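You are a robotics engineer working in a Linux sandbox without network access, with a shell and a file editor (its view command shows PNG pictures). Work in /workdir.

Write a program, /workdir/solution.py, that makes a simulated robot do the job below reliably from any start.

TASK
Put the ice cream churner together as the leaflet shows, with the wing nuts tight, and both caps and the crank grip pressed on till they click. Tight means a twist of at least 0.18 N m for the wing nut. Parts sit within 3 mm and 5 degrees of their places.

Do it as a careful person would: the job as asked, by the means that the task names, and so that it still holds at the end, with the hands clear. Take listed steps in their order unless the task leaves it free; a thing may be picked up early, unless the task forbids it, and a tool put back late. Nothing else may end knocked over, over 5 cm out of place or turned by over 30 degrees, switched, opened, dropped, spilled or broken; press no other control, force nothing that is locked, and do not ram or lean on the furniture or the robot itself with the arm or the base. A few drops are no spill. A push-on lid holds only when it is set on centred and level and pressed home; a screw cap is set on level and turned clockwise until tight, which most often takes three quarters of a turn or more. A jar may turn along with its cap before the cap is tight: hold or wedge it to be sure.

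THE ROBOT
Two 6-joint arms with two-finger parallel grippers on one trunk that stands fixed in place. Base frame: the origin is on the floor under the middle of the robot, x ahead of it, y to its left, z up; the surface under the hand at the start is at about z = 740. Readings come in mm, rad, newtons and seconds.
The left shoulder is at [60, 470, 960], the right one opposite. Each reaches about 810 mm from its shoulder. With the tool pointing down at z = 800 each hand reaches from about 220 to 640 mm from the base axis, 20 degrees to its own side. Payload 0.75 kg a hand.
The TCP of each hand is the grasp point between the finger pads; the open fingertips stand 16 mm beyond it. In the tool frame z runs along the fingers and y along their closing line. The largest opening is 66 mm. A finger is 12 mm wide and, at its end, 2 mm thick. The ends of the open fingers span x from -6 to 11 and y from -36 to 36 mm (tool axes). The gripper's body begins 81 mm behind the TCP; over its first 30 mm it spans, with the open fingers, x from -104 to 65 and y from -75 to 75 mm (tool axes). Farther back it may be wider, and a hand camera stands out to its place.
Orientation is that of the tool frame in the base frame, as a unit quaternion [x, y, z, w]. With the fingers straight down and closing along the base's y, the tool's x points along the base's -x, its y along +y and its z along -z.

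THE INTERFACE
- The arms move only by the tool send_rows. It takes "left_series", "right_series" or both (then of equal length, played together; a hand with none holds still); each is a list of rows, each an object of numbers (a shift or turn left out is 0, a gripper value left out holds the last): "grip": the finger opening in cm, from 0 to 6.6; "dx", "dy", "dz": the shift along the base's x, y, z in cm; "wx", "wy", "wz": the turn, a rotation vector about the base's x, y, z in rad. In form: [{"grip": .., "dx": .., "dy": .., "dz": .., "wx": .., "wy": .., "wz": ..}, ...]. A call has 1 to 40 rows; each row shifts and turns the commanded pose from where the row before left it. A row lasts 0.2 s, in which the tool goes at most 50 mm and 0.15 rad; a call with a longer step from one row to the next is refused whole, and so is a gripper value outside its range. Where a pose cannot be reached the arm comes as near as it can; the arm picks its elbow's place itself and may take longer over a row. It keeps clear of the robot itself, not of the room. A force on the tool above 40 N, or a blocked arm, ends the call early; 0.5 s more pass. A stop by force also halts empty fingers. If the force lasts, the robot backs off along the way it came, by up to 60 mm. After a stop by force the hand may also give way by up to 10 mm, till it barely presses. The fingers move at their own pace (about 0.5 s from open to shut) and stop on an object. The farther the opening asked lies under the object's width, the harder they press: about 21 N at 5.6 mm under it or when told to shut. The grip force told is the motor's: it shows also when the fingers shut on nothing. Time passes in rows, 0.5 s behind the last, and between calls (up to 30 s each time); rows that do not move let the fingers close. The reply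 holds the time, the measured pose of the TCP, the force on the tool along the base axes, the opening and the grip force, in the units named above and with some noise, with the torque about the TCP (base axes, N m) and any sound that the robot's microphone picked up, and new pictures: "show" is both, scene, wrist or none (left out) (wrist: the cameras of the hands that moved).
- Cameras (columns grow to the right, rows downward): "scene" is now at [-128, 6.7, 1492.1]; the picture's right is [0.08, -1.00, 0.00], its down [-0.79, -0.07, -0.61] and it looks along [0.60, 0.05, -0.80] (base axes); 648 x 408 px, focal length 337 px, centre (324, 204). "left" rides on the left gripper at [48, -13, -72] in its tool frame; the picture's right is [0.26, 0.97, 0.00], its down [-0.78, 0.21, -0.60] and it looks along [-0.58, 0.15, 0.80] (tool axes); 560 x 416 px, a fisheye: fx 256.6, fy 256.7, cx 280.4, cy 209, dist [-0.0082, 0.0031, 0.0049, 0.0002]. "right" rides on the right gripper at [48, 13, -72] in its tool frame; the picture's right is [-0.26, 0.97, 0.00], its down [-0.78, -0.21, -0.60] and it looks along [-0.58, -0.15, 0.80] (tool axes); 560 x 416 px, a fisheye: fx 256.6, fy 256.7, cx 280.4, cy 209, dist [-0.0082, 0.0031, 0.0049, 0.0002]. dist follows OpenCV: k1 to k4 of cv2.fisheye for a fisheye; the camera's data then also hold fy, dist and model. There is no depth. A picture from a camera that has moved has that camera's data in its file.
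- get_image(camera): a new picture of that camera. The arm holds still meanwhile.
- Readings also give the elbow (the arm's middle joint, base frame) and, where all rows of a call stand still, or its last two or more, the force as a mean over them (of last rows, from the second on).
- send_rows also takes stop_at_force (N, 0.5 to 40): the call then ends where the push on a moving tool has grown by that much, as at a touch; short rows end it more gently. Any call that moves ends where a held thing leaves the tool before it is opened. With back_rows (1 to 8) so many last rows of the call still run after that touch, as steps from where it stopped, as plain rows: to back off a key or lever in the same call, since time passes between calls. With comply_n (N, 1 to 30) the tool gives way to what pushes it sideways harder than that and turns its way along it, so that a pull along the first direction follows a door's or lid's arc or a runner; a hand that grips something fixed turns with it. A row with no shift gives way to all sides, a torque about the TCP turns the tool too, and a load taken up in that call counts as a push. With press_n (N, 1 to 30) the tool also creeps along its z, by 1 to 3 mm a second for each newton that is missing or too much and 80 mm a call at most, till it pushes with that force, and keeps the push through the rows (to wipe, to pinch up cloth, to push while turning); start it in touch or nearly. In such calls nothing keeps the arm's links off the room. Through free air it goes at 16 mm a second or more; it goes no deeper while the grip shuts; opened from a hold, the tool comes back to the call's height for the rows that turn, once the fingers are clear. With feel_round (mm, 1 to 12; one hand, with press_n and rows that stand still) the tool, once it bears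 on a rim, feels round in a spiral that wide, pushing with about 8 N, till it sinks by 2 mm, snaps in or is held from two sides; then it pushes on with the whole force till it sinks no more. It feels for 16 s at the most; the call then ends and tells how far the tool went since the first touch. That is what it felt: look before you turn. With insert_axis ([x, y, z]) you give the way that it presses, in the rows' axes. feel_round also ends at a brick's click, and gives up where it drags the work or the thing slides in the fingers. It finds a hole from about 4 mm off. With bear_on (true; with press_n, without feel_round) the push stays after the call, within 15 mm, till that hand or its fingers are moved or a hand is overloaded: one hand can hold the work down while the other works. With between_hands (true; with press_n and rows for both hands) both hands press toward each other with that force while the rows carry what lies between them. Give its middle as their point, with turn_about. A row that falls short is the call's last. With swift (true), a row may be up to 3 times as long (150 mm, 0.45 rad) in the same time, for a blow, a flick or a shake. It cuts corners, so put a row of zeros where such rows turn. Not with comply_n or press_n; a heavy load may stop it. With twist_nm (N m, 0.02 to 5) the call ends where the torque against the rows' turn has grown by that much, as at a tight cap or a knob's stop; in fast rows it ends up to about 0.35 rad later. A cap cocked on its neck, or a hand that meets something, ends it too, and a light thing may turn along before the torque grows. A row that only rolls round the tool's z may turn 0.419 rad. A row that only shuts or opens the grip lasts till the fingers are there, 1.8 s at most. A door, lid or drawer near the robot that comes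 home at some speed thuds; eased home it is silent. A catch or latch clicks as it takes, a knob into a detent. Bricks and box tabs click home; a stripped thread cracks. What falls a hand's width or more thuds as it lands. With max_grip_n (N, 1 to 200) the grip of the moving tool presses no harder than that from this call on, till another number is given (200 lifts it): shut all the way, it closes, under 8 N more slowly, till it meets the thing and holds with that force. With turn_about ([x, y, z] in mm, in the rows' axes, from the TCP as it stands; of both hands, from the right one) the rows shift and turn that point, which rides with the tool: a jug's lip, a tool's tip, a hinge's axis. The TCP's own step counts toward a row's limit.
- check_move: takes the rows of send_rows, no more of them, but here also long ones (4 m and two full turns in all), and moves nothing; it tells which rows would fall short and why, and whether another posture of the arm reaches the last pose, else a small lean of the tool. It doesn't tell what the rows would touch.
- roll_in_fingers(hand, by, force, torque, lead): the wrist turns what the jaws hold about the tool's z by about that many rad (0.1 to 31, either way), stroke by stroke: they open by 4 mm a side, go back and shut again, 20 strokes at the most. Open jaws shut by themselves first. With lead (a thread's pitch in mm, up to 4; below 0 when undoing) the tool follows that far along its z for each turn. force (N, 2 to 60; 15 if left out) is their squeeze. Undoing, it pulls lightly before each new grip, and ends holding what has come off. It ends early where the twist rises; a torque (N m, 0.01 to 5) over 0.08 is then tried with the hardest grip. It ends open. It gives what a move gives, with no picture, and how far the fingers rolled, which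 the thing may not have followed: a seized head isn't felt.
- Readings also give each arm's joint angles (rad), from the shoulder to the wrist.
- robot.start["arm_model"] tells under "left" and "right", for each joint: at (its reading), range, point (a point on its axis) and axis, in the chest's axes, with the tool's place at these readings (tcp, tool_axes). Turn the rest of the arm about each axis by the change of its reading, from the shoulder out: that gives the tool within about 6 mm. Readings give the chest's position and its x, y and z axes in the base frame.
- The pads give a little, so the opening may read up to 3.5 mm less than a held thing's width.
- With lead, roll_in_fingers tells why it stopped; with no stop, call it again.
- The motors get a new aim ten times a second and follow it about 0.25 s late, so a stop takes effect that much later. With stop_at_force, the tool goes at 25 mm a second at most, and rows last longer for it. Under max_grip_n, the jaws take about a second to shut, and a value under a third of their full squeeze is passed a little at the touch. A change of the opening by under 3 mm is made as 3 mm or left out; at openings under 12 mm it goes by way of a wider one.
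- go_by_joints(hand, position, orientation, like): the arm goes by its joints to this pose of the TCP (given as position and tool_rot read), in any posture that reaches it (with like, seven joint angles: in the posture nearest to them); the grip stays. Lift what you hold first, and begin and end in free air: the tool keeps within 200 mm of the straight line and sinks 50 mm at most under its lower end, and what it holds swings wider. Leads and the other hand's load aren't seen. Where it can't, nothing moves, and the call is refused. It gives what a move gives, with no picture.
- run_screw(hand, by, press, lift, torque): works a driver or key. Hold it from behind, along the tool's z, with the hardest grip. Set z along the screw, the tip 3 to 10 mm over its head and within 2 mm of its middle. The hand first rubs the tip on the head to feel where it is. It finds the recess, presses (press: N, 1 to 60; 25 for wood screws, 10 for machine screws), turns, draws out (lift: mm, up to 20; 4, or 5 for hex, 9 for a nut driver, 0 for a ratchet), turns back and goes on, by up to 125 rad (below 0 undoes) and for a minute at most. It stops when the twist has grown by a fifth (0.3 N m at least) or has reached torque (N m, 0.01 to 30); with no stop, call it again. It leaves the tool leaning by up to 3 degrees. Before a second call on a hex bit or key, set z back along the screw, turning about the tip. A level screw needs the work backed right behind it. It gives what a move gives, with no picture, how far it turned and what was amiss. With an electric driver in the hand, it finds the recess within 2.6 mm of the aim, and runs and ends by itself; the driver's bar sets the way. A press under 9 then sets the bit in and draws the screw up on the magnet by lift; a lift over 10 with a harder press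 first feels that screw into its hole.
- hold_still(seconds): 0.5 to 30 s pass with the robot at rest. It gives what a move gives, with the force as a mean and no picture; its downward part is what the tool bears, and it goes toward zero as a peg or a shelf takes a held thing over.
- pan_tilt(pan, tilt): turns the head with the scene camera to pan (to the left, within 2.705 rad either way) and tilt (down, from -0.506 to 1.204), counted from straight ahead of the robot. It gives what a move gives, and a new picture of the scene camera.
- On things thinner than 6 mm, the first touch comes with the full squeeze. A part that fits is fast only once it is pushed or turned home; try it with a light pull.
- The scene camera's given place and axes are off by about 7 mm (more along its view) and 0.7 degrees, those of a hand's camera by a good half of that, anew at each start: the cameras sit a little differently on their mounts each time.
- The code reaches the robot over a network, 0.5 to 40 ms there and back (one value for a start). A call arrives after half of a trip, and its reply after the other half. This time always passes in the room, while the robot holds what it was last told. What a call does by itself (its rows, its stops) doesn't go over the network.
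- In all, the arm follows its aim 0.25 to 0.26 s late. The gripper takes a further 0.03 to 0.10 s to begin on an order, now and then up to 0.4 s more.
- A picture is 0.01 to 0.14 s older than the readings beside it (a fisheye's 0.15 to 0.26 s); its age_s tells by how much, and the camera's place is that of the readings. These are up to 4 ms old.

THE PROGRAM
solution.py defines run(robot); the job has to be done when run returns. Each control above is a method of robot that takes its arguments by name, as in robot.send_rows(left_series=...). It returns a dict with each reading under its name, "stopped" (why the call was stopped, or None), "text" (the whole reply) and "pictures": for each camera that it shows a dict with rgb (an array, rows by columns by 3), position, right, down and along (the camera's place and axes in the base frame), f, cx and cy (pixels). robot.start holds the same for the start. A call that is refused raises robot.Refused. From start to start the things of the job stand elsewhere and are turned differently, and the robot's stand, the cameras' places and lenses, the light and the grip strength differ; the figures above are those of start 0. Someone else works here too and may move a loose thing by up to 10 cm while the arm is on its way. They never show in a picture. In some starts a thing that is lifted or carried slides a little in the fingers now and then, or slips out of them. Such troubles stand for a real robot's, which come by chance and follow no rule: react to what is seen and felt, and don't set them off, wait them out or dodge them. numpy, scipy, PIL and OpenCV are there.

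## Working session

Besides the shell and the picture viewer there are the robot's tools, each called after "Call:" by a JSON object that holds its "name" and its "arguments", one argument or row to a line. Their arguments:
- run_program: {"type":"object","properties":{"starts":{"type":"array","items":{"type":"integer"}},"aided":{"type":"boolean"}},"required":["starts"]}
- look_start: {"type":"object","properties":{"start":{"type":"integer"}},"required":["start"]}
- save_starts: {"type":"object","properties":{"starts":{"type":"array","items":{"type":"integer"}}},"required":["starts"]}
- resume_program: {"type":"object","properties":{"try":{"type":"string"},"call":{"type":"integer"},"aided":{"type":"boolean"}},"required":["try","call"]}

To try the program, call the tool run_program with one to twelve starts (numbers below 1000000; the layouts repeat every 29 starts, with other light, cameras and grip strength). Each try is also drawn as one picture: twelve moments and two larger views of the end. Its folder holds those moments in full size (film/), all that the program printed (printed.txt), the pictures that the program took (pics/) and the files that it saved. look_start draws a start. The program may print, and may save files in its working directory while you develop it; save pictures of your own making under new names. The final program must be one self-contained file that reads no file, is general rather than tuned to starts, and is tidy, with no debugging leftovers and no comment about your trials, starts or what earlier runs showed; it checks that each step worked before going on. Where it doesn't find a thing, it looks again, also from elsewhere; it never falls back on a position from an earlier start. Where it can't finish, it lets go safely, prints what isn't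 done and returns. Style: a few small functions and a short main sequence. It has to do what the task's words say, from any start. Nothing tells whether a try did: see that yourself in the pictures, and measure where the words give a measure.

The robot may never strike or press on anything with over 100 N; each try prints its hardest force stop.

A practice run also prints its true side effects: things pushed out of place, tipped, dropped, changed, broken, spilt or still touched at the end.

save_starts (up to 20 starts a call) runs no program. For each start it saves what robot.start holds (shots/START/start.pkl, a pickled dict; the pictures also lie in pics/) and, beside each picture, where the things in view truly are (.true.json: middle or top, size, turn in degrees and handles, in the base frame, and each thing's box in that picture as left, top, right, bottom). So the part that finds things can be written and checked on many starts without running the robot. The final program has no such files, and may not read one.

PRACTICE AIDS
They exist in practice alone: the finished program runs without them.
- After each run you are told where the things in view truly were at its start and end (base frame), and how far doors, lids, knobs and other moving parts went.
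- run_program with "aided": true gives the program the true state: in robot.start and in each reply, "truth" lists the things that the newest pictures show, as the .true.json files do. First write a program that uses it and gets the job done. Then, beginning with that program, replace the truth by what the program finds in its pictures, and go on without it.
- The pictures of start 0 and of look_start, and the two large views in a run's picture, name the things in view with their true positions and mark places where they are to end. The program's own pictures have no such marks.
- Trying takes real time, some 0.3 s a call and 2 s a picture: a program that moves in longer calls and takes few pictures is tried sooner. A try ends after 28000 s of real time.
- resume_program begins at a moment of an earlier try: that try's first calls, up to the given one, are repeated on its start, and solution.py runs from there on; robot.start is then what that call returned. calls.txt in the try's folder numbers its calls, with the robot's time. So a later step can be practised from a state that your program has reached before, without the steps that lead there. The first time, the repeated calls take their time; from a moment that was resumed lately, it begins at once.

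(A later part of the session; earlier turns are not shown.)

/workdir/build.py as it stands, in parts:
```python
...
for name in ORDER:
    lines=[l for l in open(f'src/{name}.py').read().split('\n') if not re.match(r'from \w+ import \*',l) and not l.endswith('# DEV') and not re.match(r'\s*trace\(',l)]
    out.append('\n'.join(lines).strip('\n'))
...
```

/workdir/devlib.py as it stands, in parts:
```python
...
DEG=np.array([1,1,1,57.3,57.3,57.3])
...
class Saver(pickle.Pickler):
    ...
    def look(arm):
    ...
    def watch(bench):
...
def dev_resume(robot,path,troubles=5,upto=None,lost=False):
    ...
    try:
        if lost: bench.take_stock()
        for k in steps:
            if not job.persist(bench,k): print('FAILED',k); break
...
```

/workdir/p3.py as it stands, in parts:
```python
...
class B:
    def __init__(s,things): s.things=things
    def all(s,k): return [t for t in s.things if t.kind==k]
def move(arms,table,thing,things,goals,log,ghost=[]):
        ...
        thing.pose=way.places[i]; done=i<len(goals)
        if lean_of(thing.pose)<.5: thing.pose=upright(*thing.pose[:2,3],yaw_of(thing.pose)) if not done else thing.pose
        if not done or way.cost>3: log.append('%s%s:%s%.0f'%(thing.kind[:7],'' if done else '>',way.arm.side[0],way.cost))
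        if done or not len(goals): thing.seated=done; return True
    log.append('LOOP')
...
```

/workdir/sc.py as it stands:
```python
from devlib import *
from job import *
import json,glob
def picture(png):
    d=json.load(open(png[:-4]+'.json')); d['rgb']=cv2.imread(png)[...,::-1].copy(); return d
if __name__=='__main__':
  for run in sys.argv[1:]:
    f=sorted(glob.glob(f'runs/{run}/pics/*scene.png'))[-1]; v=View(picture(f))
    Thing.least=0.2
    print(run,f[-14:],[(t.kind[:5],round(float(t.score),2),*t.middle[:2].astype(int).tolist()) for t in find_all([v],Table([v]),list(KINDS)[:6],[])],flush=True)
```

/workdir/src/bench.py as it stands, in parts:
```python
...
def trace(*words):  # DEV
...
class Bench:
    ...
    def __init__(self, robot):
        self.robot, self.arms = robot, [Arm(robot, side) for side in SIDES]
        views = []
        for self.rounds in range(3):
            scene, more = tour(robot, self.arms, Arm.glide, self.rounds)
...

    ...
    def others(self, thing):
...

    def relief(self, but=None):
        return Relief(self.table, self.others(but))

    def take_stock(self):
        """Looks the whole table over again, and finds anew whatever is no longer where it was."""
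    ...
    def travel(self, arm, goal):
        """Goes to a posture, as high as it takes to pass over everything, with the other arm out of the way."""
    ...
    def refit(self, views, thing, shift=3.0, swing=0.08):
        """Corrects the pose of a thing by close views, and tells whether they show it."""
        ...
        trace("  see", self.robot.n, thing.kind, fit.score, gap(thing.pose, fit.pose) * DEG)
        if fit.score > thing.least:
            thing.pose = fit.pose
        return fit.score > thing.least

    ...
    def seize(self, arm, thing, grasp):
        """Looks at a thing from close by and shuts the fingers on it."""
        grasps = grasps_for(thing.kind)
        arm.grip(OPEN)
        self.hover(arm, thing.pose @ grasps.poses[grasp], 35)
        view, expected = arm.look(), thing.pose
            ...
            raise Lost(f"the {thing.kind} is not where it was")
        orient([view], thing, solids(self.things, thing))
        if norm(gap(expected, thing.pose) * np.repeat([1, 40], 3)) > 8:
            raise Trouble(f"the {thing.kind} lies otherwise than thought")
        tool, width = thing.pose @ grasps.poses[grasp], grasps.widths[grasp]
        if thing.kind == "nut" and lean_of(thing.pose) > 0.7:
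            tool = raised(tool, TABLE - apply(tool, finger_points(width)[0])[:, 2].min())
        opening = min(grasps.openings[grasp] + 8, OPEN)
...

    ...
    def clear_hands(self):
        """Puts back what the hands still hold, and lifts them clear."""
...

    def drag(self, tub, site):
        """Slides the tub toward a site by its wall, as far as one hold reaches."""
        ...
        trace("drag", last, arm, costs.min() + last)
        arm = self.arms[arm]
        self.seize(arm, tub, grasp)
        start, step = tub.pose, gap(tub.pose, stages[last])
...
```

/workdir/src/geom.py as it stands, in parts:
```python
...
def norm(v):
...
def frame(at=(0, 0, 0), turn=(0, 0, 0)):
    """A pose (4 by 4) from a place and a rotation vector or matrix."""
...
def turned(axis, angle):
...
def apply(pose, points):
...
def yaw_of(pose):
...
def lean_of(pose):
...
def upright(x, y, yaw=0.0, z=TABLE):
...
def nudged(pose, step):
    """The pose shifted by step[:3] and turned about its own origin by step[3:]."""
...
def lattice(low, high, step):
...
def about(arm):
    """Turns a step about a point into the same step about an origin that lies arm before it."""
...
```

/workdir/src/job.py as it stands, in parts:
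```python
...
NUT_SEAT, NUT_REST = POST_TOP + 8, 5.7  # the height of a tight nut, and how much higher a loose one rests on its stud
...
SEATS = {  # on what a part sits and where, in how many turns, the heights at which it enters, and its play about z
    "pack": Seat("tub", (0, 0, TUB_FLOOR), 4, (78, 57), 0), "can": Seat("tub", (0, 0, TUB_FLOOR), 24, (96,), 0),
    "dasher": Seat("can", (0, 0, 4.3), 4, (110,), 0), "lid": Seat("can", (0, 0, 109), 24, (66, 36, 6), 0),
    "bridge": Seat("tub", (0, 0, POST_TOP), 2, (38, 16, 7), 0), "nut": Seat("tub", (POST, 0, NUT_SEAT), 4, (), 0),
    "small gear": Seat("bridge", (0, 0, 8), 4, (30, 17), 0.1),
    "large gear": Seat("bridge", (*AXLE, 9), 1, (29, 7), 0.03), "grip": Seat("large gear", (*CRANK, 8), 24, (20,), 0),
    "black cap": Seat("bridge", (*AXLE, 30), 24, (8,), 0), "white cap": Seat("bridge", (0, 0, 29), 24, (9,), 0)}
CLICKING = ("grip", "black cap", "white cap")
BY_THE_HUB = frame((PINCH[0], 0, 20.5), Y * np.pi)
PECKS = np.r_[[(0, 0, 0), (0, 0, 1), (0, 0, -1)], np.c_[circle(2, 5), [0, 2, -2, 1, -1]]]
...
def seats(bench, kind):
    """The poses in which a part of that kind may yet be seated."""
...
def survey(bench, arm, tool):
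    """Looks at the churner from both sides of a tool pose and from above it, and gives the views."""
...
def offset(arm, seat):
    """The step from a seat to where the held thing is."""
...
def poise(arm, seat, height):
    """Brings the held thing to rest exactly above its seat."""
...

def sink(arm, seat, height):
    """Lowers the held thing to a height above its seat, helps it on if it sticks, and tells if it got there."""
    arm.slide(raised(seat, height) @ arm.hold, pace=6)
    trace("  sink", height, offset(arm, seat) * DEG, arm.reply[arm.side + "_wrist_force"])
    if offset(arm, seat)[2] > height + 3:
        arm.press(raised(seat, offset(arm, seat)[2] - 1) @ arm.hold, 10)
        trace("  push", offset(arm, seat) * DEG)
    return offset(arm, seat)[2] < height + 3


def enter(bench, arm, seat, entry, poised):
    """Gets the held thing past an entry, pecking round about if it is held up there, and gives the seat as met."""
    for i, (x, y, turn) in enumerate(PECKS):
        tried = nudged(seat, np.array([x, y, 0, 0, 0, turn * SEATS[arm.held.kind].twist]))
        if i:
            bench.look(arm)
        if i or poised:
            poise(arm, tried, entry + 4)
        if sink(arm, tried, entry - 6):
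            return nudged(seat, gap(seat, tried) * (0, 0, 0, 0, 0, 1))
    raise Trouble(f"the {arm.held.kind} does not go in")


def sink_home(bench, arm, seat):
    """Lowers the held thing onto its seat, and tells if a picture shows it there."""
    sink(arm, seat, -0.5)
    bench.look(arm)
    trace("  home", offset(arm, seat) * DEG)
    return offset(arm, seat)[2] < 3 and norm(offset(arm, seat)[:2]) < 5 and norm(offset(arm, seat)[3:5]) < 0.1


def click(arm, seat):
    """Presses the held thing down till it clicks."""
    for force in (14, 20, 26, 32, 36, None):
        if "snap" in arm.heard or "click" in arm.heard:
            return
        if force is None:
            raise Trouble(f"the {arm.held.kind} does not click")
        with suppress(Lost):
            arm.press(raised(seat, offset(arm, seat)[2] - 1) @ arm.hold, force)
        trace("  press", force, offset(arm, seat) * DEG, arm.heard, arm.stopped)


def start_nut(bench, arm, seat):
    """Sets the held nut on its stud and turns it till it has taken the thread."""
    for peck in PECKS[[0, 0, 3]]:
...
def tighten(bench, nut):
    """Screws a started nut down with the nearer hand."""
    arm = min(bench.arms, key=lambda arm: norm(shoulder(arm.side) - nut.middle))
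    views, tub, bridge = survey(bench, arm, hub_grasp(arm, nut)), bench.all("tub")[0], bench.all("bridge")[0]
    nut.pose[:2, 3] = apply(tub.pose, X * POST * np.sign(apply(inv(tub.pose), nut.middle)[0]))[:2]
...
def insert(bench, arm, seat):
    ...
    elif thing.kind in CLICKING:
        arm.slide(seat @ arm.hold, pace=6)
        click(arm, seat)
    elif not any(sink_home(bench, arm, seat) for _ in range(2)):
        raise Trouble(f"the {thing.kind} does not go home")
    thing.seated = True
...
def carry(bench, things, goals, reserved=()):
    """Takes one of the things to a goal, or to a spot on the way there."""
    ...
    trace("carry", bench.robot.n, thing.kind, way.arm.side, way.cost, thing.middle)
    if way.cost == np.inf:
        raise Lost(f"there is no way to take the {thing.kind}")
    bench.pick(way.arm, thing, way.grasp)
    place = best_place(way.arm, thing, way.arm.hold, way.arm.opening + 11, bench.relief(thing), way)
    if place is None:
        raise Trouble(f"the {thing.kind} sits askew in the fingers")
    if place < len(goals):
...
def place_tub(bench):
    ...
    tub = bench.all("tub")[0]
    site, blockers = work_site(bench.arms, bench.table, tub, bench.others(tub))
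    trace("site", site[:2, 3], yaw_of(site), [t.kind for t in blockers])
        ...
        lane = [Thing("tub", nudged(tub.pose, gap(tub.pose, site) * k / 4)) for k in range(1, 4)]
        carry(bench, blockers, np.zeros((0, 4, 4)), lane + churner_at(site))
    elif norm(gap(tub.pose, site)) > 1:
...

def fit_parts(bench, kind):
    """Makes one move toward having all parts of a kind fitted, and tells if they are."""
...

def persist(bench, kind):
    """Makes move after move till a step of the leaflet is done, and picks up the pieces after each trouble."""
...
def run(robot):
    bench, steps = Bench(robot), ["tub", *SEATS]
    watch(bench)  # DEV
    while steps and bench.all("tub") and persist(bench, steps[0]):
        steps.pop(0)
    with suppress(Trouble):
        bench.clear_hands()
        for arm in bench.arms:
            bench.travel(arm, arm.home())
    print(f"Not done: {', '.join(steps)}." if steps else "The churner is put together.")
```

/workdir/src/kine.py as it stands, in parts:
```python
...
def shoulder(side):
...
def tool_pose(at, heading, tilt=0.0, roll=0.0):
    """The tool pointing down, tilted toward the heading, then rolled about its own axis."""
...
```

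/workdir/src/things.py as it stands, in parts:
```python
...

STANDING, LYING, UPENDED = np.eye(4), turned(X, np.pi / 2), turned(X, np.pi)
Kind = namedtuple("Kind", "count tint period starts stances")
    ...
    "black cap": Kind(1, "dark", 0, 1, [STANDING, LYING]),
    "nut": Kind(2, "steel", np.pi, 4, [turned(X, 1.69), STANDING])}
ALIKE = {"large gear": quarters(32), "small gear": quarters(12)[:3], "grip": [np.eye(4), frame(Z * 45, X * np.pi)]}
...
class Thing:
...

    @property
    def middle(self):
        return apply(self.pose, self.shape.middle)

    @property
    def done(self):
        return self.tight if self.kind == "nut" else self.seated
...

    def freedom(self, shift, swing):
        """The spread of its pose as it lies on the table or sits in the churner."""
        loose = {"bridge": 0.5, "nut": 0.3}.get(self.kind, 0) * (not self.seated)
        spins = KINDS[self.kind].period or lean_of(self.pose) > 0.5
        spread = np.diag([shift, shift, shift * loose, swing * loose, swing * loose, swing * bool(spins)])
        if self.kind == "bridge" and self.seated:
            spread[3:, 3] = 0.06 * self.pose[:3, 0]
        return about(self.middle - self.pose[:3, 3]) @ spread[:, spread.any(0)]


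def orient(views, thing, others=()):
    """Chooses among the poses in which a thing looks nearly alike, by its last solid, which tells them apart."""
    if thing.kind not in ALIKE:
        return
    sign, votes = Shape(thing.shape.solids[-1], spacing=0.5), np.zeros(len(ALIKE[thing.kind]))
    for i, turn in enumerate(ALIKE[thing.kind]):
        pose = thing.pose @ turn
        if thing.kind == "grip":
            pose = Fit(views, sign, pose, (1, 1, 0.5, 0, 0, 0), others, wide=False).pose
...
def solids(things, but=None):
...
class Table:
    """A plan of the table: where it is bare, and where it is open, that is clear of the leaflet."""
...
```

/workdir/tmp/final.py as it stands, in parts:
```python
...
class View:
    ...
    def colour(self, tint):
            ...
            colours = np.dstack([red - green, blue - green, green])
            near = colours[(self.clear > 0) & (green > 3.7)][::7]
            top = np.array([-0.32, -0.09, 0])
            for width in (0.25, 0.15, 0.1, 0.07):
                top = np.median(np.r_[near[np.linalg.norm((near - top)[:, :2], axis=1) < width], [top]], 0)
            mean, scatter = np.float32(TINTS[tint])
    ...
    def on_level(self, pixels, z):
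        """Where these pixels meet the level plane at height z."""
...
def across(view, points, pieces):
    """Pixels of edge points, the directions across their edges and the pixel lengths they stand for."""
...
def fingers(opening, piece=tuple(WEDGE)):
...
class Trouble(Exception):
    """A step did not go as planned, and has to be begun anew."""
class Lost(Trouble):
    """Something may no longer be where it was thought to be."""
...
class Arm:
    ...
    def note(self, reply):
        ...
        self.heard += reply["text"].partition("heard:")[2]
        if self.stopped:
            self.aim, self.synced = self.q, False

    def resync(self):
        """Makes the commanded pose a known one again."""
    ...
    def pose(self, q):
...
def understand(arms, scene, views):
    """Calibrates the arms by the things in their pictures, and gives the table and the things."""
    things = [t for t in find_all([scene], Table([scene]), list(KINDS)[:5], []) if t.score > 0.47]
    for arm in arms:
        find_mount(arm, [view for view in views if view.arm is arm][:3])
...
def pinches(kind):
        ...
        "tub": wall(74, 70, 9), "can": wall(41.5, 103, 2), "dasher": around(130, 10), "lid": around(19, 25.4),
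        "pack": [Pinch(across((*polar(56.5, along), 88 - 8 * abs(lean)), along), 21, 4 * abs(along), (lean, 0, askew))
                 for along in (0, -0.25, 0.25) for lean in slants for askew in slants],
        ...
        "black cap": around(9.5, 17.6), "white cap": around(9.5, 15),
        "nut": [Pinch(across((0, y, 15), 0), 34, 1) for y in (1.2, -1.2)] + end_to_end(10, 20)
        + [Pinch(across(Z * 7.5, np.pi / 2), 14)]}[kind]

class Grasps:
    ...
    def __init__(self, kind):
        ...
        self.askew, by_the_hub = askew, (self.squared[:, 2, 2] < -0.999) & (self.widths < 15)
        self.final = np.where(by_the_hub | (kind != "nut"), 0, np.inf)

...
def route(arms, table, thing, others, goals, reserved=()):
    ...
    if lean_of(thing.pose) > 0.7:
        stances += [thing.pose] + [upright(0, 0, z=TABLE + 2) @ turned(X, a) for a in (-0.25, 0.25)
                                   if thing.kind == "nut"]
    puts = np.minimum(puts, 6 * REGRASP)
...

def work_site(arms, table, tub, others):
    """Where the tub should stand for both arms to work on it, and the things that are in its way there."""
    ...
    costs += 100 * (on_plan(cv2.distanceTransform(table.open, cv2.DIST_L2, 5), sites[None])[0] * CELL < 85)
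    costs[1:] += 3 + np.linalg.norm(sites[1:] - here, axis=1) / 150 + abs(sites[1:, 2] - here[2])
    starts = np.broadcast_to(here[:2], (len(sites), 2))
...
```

```bash
cd /workdir; export OMP_NUM_THREADS=1 OPENBLAS_NUM_THREADS=1; cp -r src tmp/src_040; python3 - <<'E'
def edit(name,*pairs):
    s=open(f'src/{name}.py').read()
    for a,b in pairs:
        if isinstance(a,tuple):
            i=s.index(a[0]); j=s.index(a[1],i) if a[1] else len(s); s=s[:i]+b+s[j:]
        else:
            assert s.count(a)==1,(name,a,s.count(a)); s=s.replace(a,b)
    open(f'src/{name}.py','w').write(s)
open('ed.py','w').write('''def edit(name,*pairs):
    s=open(f'/workdir/src/{name}.py').read()
    for a,b in pairs:
        if isinstance(a,tuple):
            i=s.index(a[0]); j=s.index(a[1],i) if a[1] else len(s); s=s[:i]+b+s[j:]
        else:
            assert s.count(a)==1,(name,a,s.count(a)); s=s.replace(a,b)
    open(f'/workdir/src/{name}.py','w').write(s)
''')
edit('view',('''            near = colours[(self.clear > 0) & (green > 3.7)][::7]
            top = np.array([-0.32, -0.09, 0])
            for width in (0.25, 0.15, 0.1, 0.07):
''','''            places = self.on_level(lattice((0, 0), green.shape, 3)[..., ::-1], TABLE)
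            ahead = (abs(places[..., :2] - (500, 0)) < (280, 700)).all(2)
            near = colours[::3, ::3][((self.clear > 0) & (green > 3.7))[::3, ::3] & ahead]
            top = np.array([-0.38, -0.08, 0])
            for width in (0.2, 0.15, 0.1, 0.07):
'''))
edit('things',(('    def freedom(','\n\ndef orient('),'''    def freedom(self, shift, swing):
        """The spread of its pose as it lies on the table, on something else or in its seat."""
        perched = self.kind == "bridge" or apply(self.pose, self.shape.points)[:, 2].min() > TABLE + 6
        loose, lying = 0.5 * (perched and not self.seated), lean_of(self.pose) > 0.7
        spins = bool(KINDS[self.kind].period or lying)
        spread = np.diag([shift, shift, shift * loose, swing * loose, swing * loose, swing * spins])
        if self.kind == "bridge" and self.seated:
            spread[3:, 3] = 0.06 * self.pose[:3, 0]
        if self.kind == "nut" and lying:
            spread[3:, 3] = 0.1 * self.pose[:3, 2]
        return about(self.middle - self.pose[:3, 3]) @ spread[:, spread.any(0)]

    def square_up(self):
        """Takes a nut on its side to lie with level wings, as it will between the fingers."""
        if self.kind == "nut" and lean_of(self.pose) > 0.7:
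            lying = upright(0, 0, np.arctan2(self.pose[0, 2], -self.pose[1, 2]), TABLE + 7.35) @ ON_ITS_HUB
            self.pose = frame((self.middle - apply(lying, self.shape.middle)) * (1, 1, 0)) @ lying
'''),
('STANDING, LYING, UPENDED = np.eye(4), turned(X, np.pi / 2), turned(X, np.pi)','STANDING, LYING, ON_ITS_HUB = np.eye(4), turned(X, np.pi / 2), turned(X, 1.69)'),
('[turned(X, 1.69), STANDING])}','[ON_ITS_HUB, STANDING])}'))
edit('arm',('''        if self.stopped:
            self.aim, self.synced = self.q, False
''','''        if self.stopped:
            self.aim, self.synced = self.q, False
            self.held = None if "left the tool" in self.stopped else self.held
'''))
edit('plan',('''[Pinch(across((0, y, 15), 0), 34, 1) for y in (1.2, -1.2)] + end_to_end(10, 20)
        + [Pinch(across(Z * 7.5, np.pi / 2), 14)]}[kind]''','''[Pinch(across(Z * 15, 0), 34), Pinch(across(Z * 7.5, np.pi / 2), 14), *end_to_end(5.6, 11.2)]}[kind]'''),
('''        self.final = np.where(''','''        if kind == "nut":  # the wings' tips lie so low that only nearly upright fingers are sure to catch them
            self.costs += 6 * (1.69 - np.arccos(-self.squared[:, 2, 2].clip(-1, 1))) ** 2 * (self.widths > 30)
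        self.final = np.where('''),
('''    grasps = grasps_for(thing.kind)
    own = grasps.own_costs(table, thing.pose, grasps.poses)
''','''    thing.square_up()
    grasps = grasps_for(thing.kind)
    own = grasps.own_costs(table, thing.pose, grasps.poses)
'''),
('''[upright(0, 0, z=TABLE + 2) @ turned(X, a) for a in (-0.25, 0.25)
                                   if thing.kind == "nut"]''','''[upright(0, 0, z=TABLE + 7.4 * np.sin(abs(lean))) @ turned(X, lean)
                                   for lean in (-0.33, 0.33, -0.48, 0.48) if thing.kind == "nut"]'''),
('def work_site(arms, table, tub, others):','def work_site(arms, table, tub, others, inertia=3):'),
('costs[1:] += 3 + np','costs[1:] += inertia + np'),
('88 - 8 * abs(lean)','86 - 8 * abs(lean)'))
edit('tune',('''    things = [t for t in find_all([scene], Table([scene]), list(KINDS)[:5], []) if t.score > 0.47]
''','''    things = sorted(find_all([scene], Table([scene]), list(KINDS)[:5], []), key=lambda thing: -thing.score)
    things = things[:4] + [thing for thing in things[4:] if thing.score > 0.47]
    if not things:
        raise Lost("no parts are to be seen")
'''))
edit('bench',(('        views = []\n        for self.rounds','    def all('),'''        self.things, self.table, self.head, self.rounds, self.drags = [], None, None, 0, 0

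    def learn(self):
        """Looks the table over, up to three times, and tells if all the parts are found."""
        views = []
        for self.rounds in range(3):
            with suppress(Trouble):
                scene, more = tour(self.robot, self.arms, Arm.glide, self.rounds)
                views = views[-len(more):] + more
                self.table, self.things = understand(self.arms, scene, views)
                self.head = scene.pose
            if all(len(self.all(kind)) == KINDS[kind].count for kind in KINDS if kind != "rest"):
                return True
        return False

'''),
('''        if fit.score > thing.least:
            thing.pose = fit.pose
''','''        if fit.score > thing.least:
            thing.pose, thing.score = fit.pose, fit.score
'''),
('''        orient([view], thing, solids(self.things, thing))
        if norm(''','''        orient([view], thing, solids(self.things, thing))
        thing.square_up()
        if norm('''),
('''            tool = raised(tool, TABLE - apply(''','''            tool = raised(tool, TABLE - 0.5 - apply('''),
('''        arm = self.arms[arm]
''','''        arm, self.drags = self.arms[arm], self.drags + 1
'''))
edit('job',(('def sink(','def sink_home('),'''def sink(arm, seat, height):
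    """Lowers the held thing by stages to a height above its seat, with a push where it sticks; tells if it got there."""
    start = offset(arm, seat)[2]
    for stage in np.linspace(start, height, int(abs(start - height) / 25) + 2)[1:]:
        arm.slide(raised(seat, stage) @ arm.hold, pace=6)
        trace("  sink", stage, offset(arm, seat) * DEG, arm.reply[arm.side + "_wrist_force"])
        if offset(arm, seat)[2] > stage + 3.5:
            arm.press(raised(seat, offset(arm, seat)[2] - 1) @ arm.hold, 10)
            trace("  push", offset(arm, seat) * DEG)
        if offset(arm, seat)[2] > stage + 4:
            return False
    return True


def enter(bench, arm, seat, entry, poised):
    """Gets the held thing past an entry, pecking round about if it is held up there, and gives the seat as met."""
    for i, (x, y, turn) in enumerate(PECKS):
        tried = nudged(seat, np.array([x, y, 0, 0, 0, turn * SEATS[arm.held.kind].twist]))
        if i:
            bench.look(arm)
        if i or poised:
            poise(arm, tried, entry + 4)
        if sink(arm, tried, max(entry - 10, 1)):
            return nudged(seat, gap(seat, tried) * (0, 0, 0, 0, 0, 1))
    raise Trouble(f"the {arm.held.kind} does not go in")


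'''),
(('def click(','def start_nut('),'''def click(arm, seat):
    """Presses the held thing down, ever harder, and tells if it has clicked."""
    def clicked():
        return "snap" in arm.heard or "click" in arm.heard

    for force in (14, 20, 26, 32, 36):
        if arm.held and not clicked():
            with suppress(Lost):
                arm.press(raised(seat, offset(arm, seat)[2] - 1) @ arm.hold, force)
            trace("  press", force, offset(arm, seat) * DEG, arm.heard, arm.stopped)
    return clicked()


'''),
('''        arm.slide(seat @ arm.hold, pace=6)
        click(arm, seat)
''','''        arm.slide(seat @ arm.hold, pace=6)
        if not click(arm, seat):
            raise Lost(f"the {thing.kind} does not click")
'''),
('''    arm = min(bench.arms, key=lambda arm: norm(shoulder(arm.side) - nut.middle))
''','''    arm = bench.nearest_arm(nut)
'''),
('''    if way.cost == np.inf:
        raise Lost(f"there is no way to take the {thing.kind}")
''','''    if way.cost == np.inf:
        near = [t for t in bench.others(thing) if t.movable and norm(t.middle[:2] - thing.middle[:2]) < 160]
        if not near or len(things) > 4 or not len(goals):
            raise Lost(f"there is no way to take the {thing.kind}")
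        return carry(bench, near[:4], NOWHERE, churner_at(upright(*thing.middle[:2])))
'''),
('carry(bench, blockers, np.zeros((0, 4, 4)), lane','carry(bench, blockers, NOWHERE, lane'),
('work_site(bench.arms, bench.table, tub, bench.others(tub))','work_site(bench.arms, bench.table, tub, bench.others(tub), 3 + bench.drags ** 2)'),
('CLICKING = (','NOWHERE = np.zeros((0, 4, 4))\nCLICKING = ('),
(('def fit_parts(','def persist('),'''def search_churner(bench, kind):
    """Looks for a missing part in the seats that are free for it and on the way down to them; tells if it is there."""
    tub, finds = bench.all("tub")[0], []
    arm = bench.nearest_arm(tub)
    heading = yaw_of(arm.pose(arm.angles(tool_pose(tub.middle, 0)) * (1, 1, 1, 1, 1, 0))) + np.pi
    views = survey(bench, arm, tool_pose(tub.middle + Z * 80, heading))
    for seat in {tuple(np.round(apply(seat, SHAPES[kind].middle))): seat for seat in seats(bench, kind)}.values():
        for thing in (Thing(kind, raised(seat, height)) for height in (0, 5, *SEATS[kind].entries)):
            if bench.refit(views, thing, 3, 0.2) and thing.score > thing.least + 0.1:
                finds.append((thing, norm(thing.middle - apply(seat, thing.shape.middle))))
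    if finds:
        thing, distance = max(finds, key=lambda pair: pair[0].score)
        orient(views, thing, solids(bench.things))
        thing.seated = kind not in CLICKING and distance < 3 and lean_of(thing.pose) < 0.1
        bench.things.append(thing)
        trace("  fished", kind, thing.score, distance, lean_of(thing.pose), thing.seated)
    return bool(finds)


def recover(bench, kind):
    """Finds anew whatever is no longer where it was thought to be."""
    tub = bench.all("tub")[0]
    aloft = [t for t in bench.all(kind) if t.movable and norm(t.middle[:2] - tub.middle[:2]) < 120]
    bench.things = [thing for thing in bench.things if thing not in aloft]
    if not aloft or not search_churner(bench, kind):
        bench.take_stock()


def fit_parts(bench, kind):
    """Makes one move toward having all parts of a kind fitted, and tells if they are."""
    if len(bench.all(kind)) < KINDS[kind].count and not search_churner(bench, kind):
        raise Lost(f"the {kind} is not to be seen")
    left = [thing for thing in bench.all(kind) if not thing.done]
    started = [thing for thing in left if kind == "nut" and thing.pose[2, 3] > TABLE + NUT_SEAT - 4]
    if started:
        started[0].seated = True
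        tighten(bench, started[0])
    elif left:
        carry(bench, left, seats(bench, kind))
    return not left


'''),
('''                bench.take_stock()
            lost = False''','''                recover(bench, kind)
            lost = False'''),
('''    watch(bench)  # DEV
    while steps and bench.all("tub") and persist(bench, steps[0]):
        steps.pop(0)
    with suppress(Trouble):
        bench.clear_hands()
        for arm in bench.arms:
            bench.travel(arm, arm.home())
''','''    if bench.learn() or bench.all("tub"):
        watch(bench)  # DEV
        while steps and persist(bench, steps[0]):
            steps.pop(0)
        bench.withdraw()
'''))
edit('job',(' or len(things) > 4 or not len(goals)',' or not len(goals)'),('carry(bench, near[:4], NOWHERE','carry(bench, near, NOWHERE'))
edit('things',('''    @property
    def done(self):''','''    @property
    def movable(self):
        return not self.seated and self.kind not in ("tub", "rest")

    @property
    def done(self):'''))
edit('bench',('''    def relief(self''','''    def nearest_arm(self, thing):
        return min(self.arms, key=lambda arm: norm(shoulder(arm.side) - thing.middle))

    def relief(self'''),
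('''    def drag(self''','''    def withdraw(self):
        self.clear_hands()
        for arm in self.arms:
            with suppress(Trouble):
                self.travel(arm, arm.home())

    def drag(self'''))
edit('job',('''    heading = yaw_of(arm.pose(arm.angles(tool_pose(tub.middle, 0)) * (1, 1, 1, 1, 1, 0))) + np.pi
''','''    heading = np.arctan2(*(tub.middle - shoulder(arm.side))[1::-1])
'''))
s=open('p3.py').read().replace("if lean_of(thing.pose)<.5:","if lean_of(thing.pose)<.7:").replace("way.arm.side[0],way.cost))","way.arm.side[0],way.cost)+(' [w%d a%d]'%(G.widths[way.grasp],np.degrees(np.arccos(-G.squared[way.grasp][2,2]))) if thing.kind=='nut' else ''))")
open('p3.py','w').write(s)
E
python3 sc.py 040_start33; (python3 p3.py 27 0 3 7 9 16 20 > tmp/p3a.txt 2>&1 &); python3 p3.py 4 8 11 18 19 21 24 > tmp/p3b.txt 2>&1; cat tmp/p3a.txt tmp/p3b.txt
```

```text
040_start33 /006_scene.png [('tub', 0.71, 489, -200), ('pack', 0.77, 516, 361), ('pack', 0.76, 490, 160), ('pack', 0.75, 550, 64), ('pack', 0.76, 680, 87), ('large', 0.56, 473, -674), ('lid', 0.83, 341, -88), ('bridg', 0.8, 535, -510), ('can', 0.68, 362, 76)]
27 tub 316,111,16>280,-20,153 small g>:l29 | pack:l3 nut STUCK nut STUCK 23s
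0 tub 432,101,89>300,-30,150 nut>:r31 [w34 a95] nut>:r31 [w34 a100] | pack:l5 pack:l9 pack>:l16 nut>:r9 [w34 a74] nut>:r9 [w34 a74] large g:r3 37s
3 tub 445,-30,90>350,-90,125 nut>:r31 [w34 a95] grip>:r30 | pack:l3 pack:l7 nut>:r9 [w34 a74] nut>:r9 [w34 a74] 30s
7 tub 414,119,69>310,-40,147 large g>:r28 black c>:l29 | pack>:l5 pack>:l9 nut>:r9 [w34 a74] nut>:l39 [w11 a90] nut>:l9 [w34 a74] grip>:r9 39s
9 tub 432,-54,92>310,-40,144 pack>:r28 nut>:r32 [w34 a100] grip>:r31 | pack:r4 nut>:r9 [w34 a74] nut>:r18 [w34 a85] 35s
16 tub 296,-3,127>370,-110,127 | pack:l4 pack>:r6 pack>:l9 nut>:r32 [w34 a105] nut>:r9 [w34 a74] nut>:r40 [w11 a90] nut>:r9 [w34 a74] grip>:r11 37s
20 tub 634,103,80>350,-70,141 small g>:l29 large g>:r28 white c>:l29 | pack>:l7 nut>:r9 [w34 a74] nut>:r40 [w11 a90] nut>:r9 [w34 a74] 37s
4 tub 487,-202,89>340,-90,124 lid>:r29 nut>:r32 [w34 a95] | pack>:l5 pack>:l15 nut>:r9 [w34 a74] nut>:r10 [w34 a74] 31s
8 tub 421,41,179>350,-50,144 nut>:r32 [w34 a90] white c>:r28 | pack>:l6 nut>:r9 [w34 a74] nut>:r34 [w34 a74] nut>:r9 [w34 a74] large g>:l6 grip>:r16 37s
11 tub 436,220,88>310,40,28 lid>:l28 | pack>:l5 nut>:r33 [w34 a115] nut>:r9 [w34 a74] nut>:l46 [w11 a90] nut>:l9 [w34 a74] grip>:r16 32s
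18 tub 638,144,89>360,-70,140 lid>:l29 large g>:r28 white c>:r29 | pack>:l6 pack>:l10 nut>:r10 [w34 a70] nut>:r10 [w34 a74] 37s
19 tub 367,142,151>300,-30,151 small g>:r29 large g>:r28 nut>:r32 [w34 a105] | pack>:r5 nut>:r9 [w34 a74] nut>:r12 [w34 a65] 33s
21 tub 433,73,11>350,-70,149 large g>:r28 nut>:r31 [w34 a95] | pack:r7 pack>:l11 nut>:r11 [w34 a74] nut>:r33 [w34 a110] nut>:r9 [w34 a74] grip:r10 40s
24 tub 582,50,16>310,-40,154 small g>:r28 nut>:r32 [w34 a110] white c>:r28 | pack>:l6 nut>:r9 [w34 a74] nut>:r18 [w34 a85] 34s
```

```bash
cd /workdir; export OMP_NUM_THREADS=1 OPENBLAS_NUM_THREADS=1; python3 build.py; wc -l src/*.py tmp/final.py; ls runs | tail -12
```

```text
twice: set() unused: []
long: [1659] dev: [] 1899 lines
   171 src/arm.py
   251 src/bench.py
   120 src/fit.py
    90 src/geom.py
    34 src/hand.py
   331 src/job.py
    57 src/kine.py
    61 src/parts.py
   258 src/plan.py
   158 src/shapes.py
   186 src/things.py
   113 src/tune.py
   109 src/view.py
  1899 tmp/final.py
  3838 total
035_start5
036_start5
037_start0
037_start1
037_start2
037_start9
038_start2
039_start2
040_start32
040_start33
040_start35
040_start36
```

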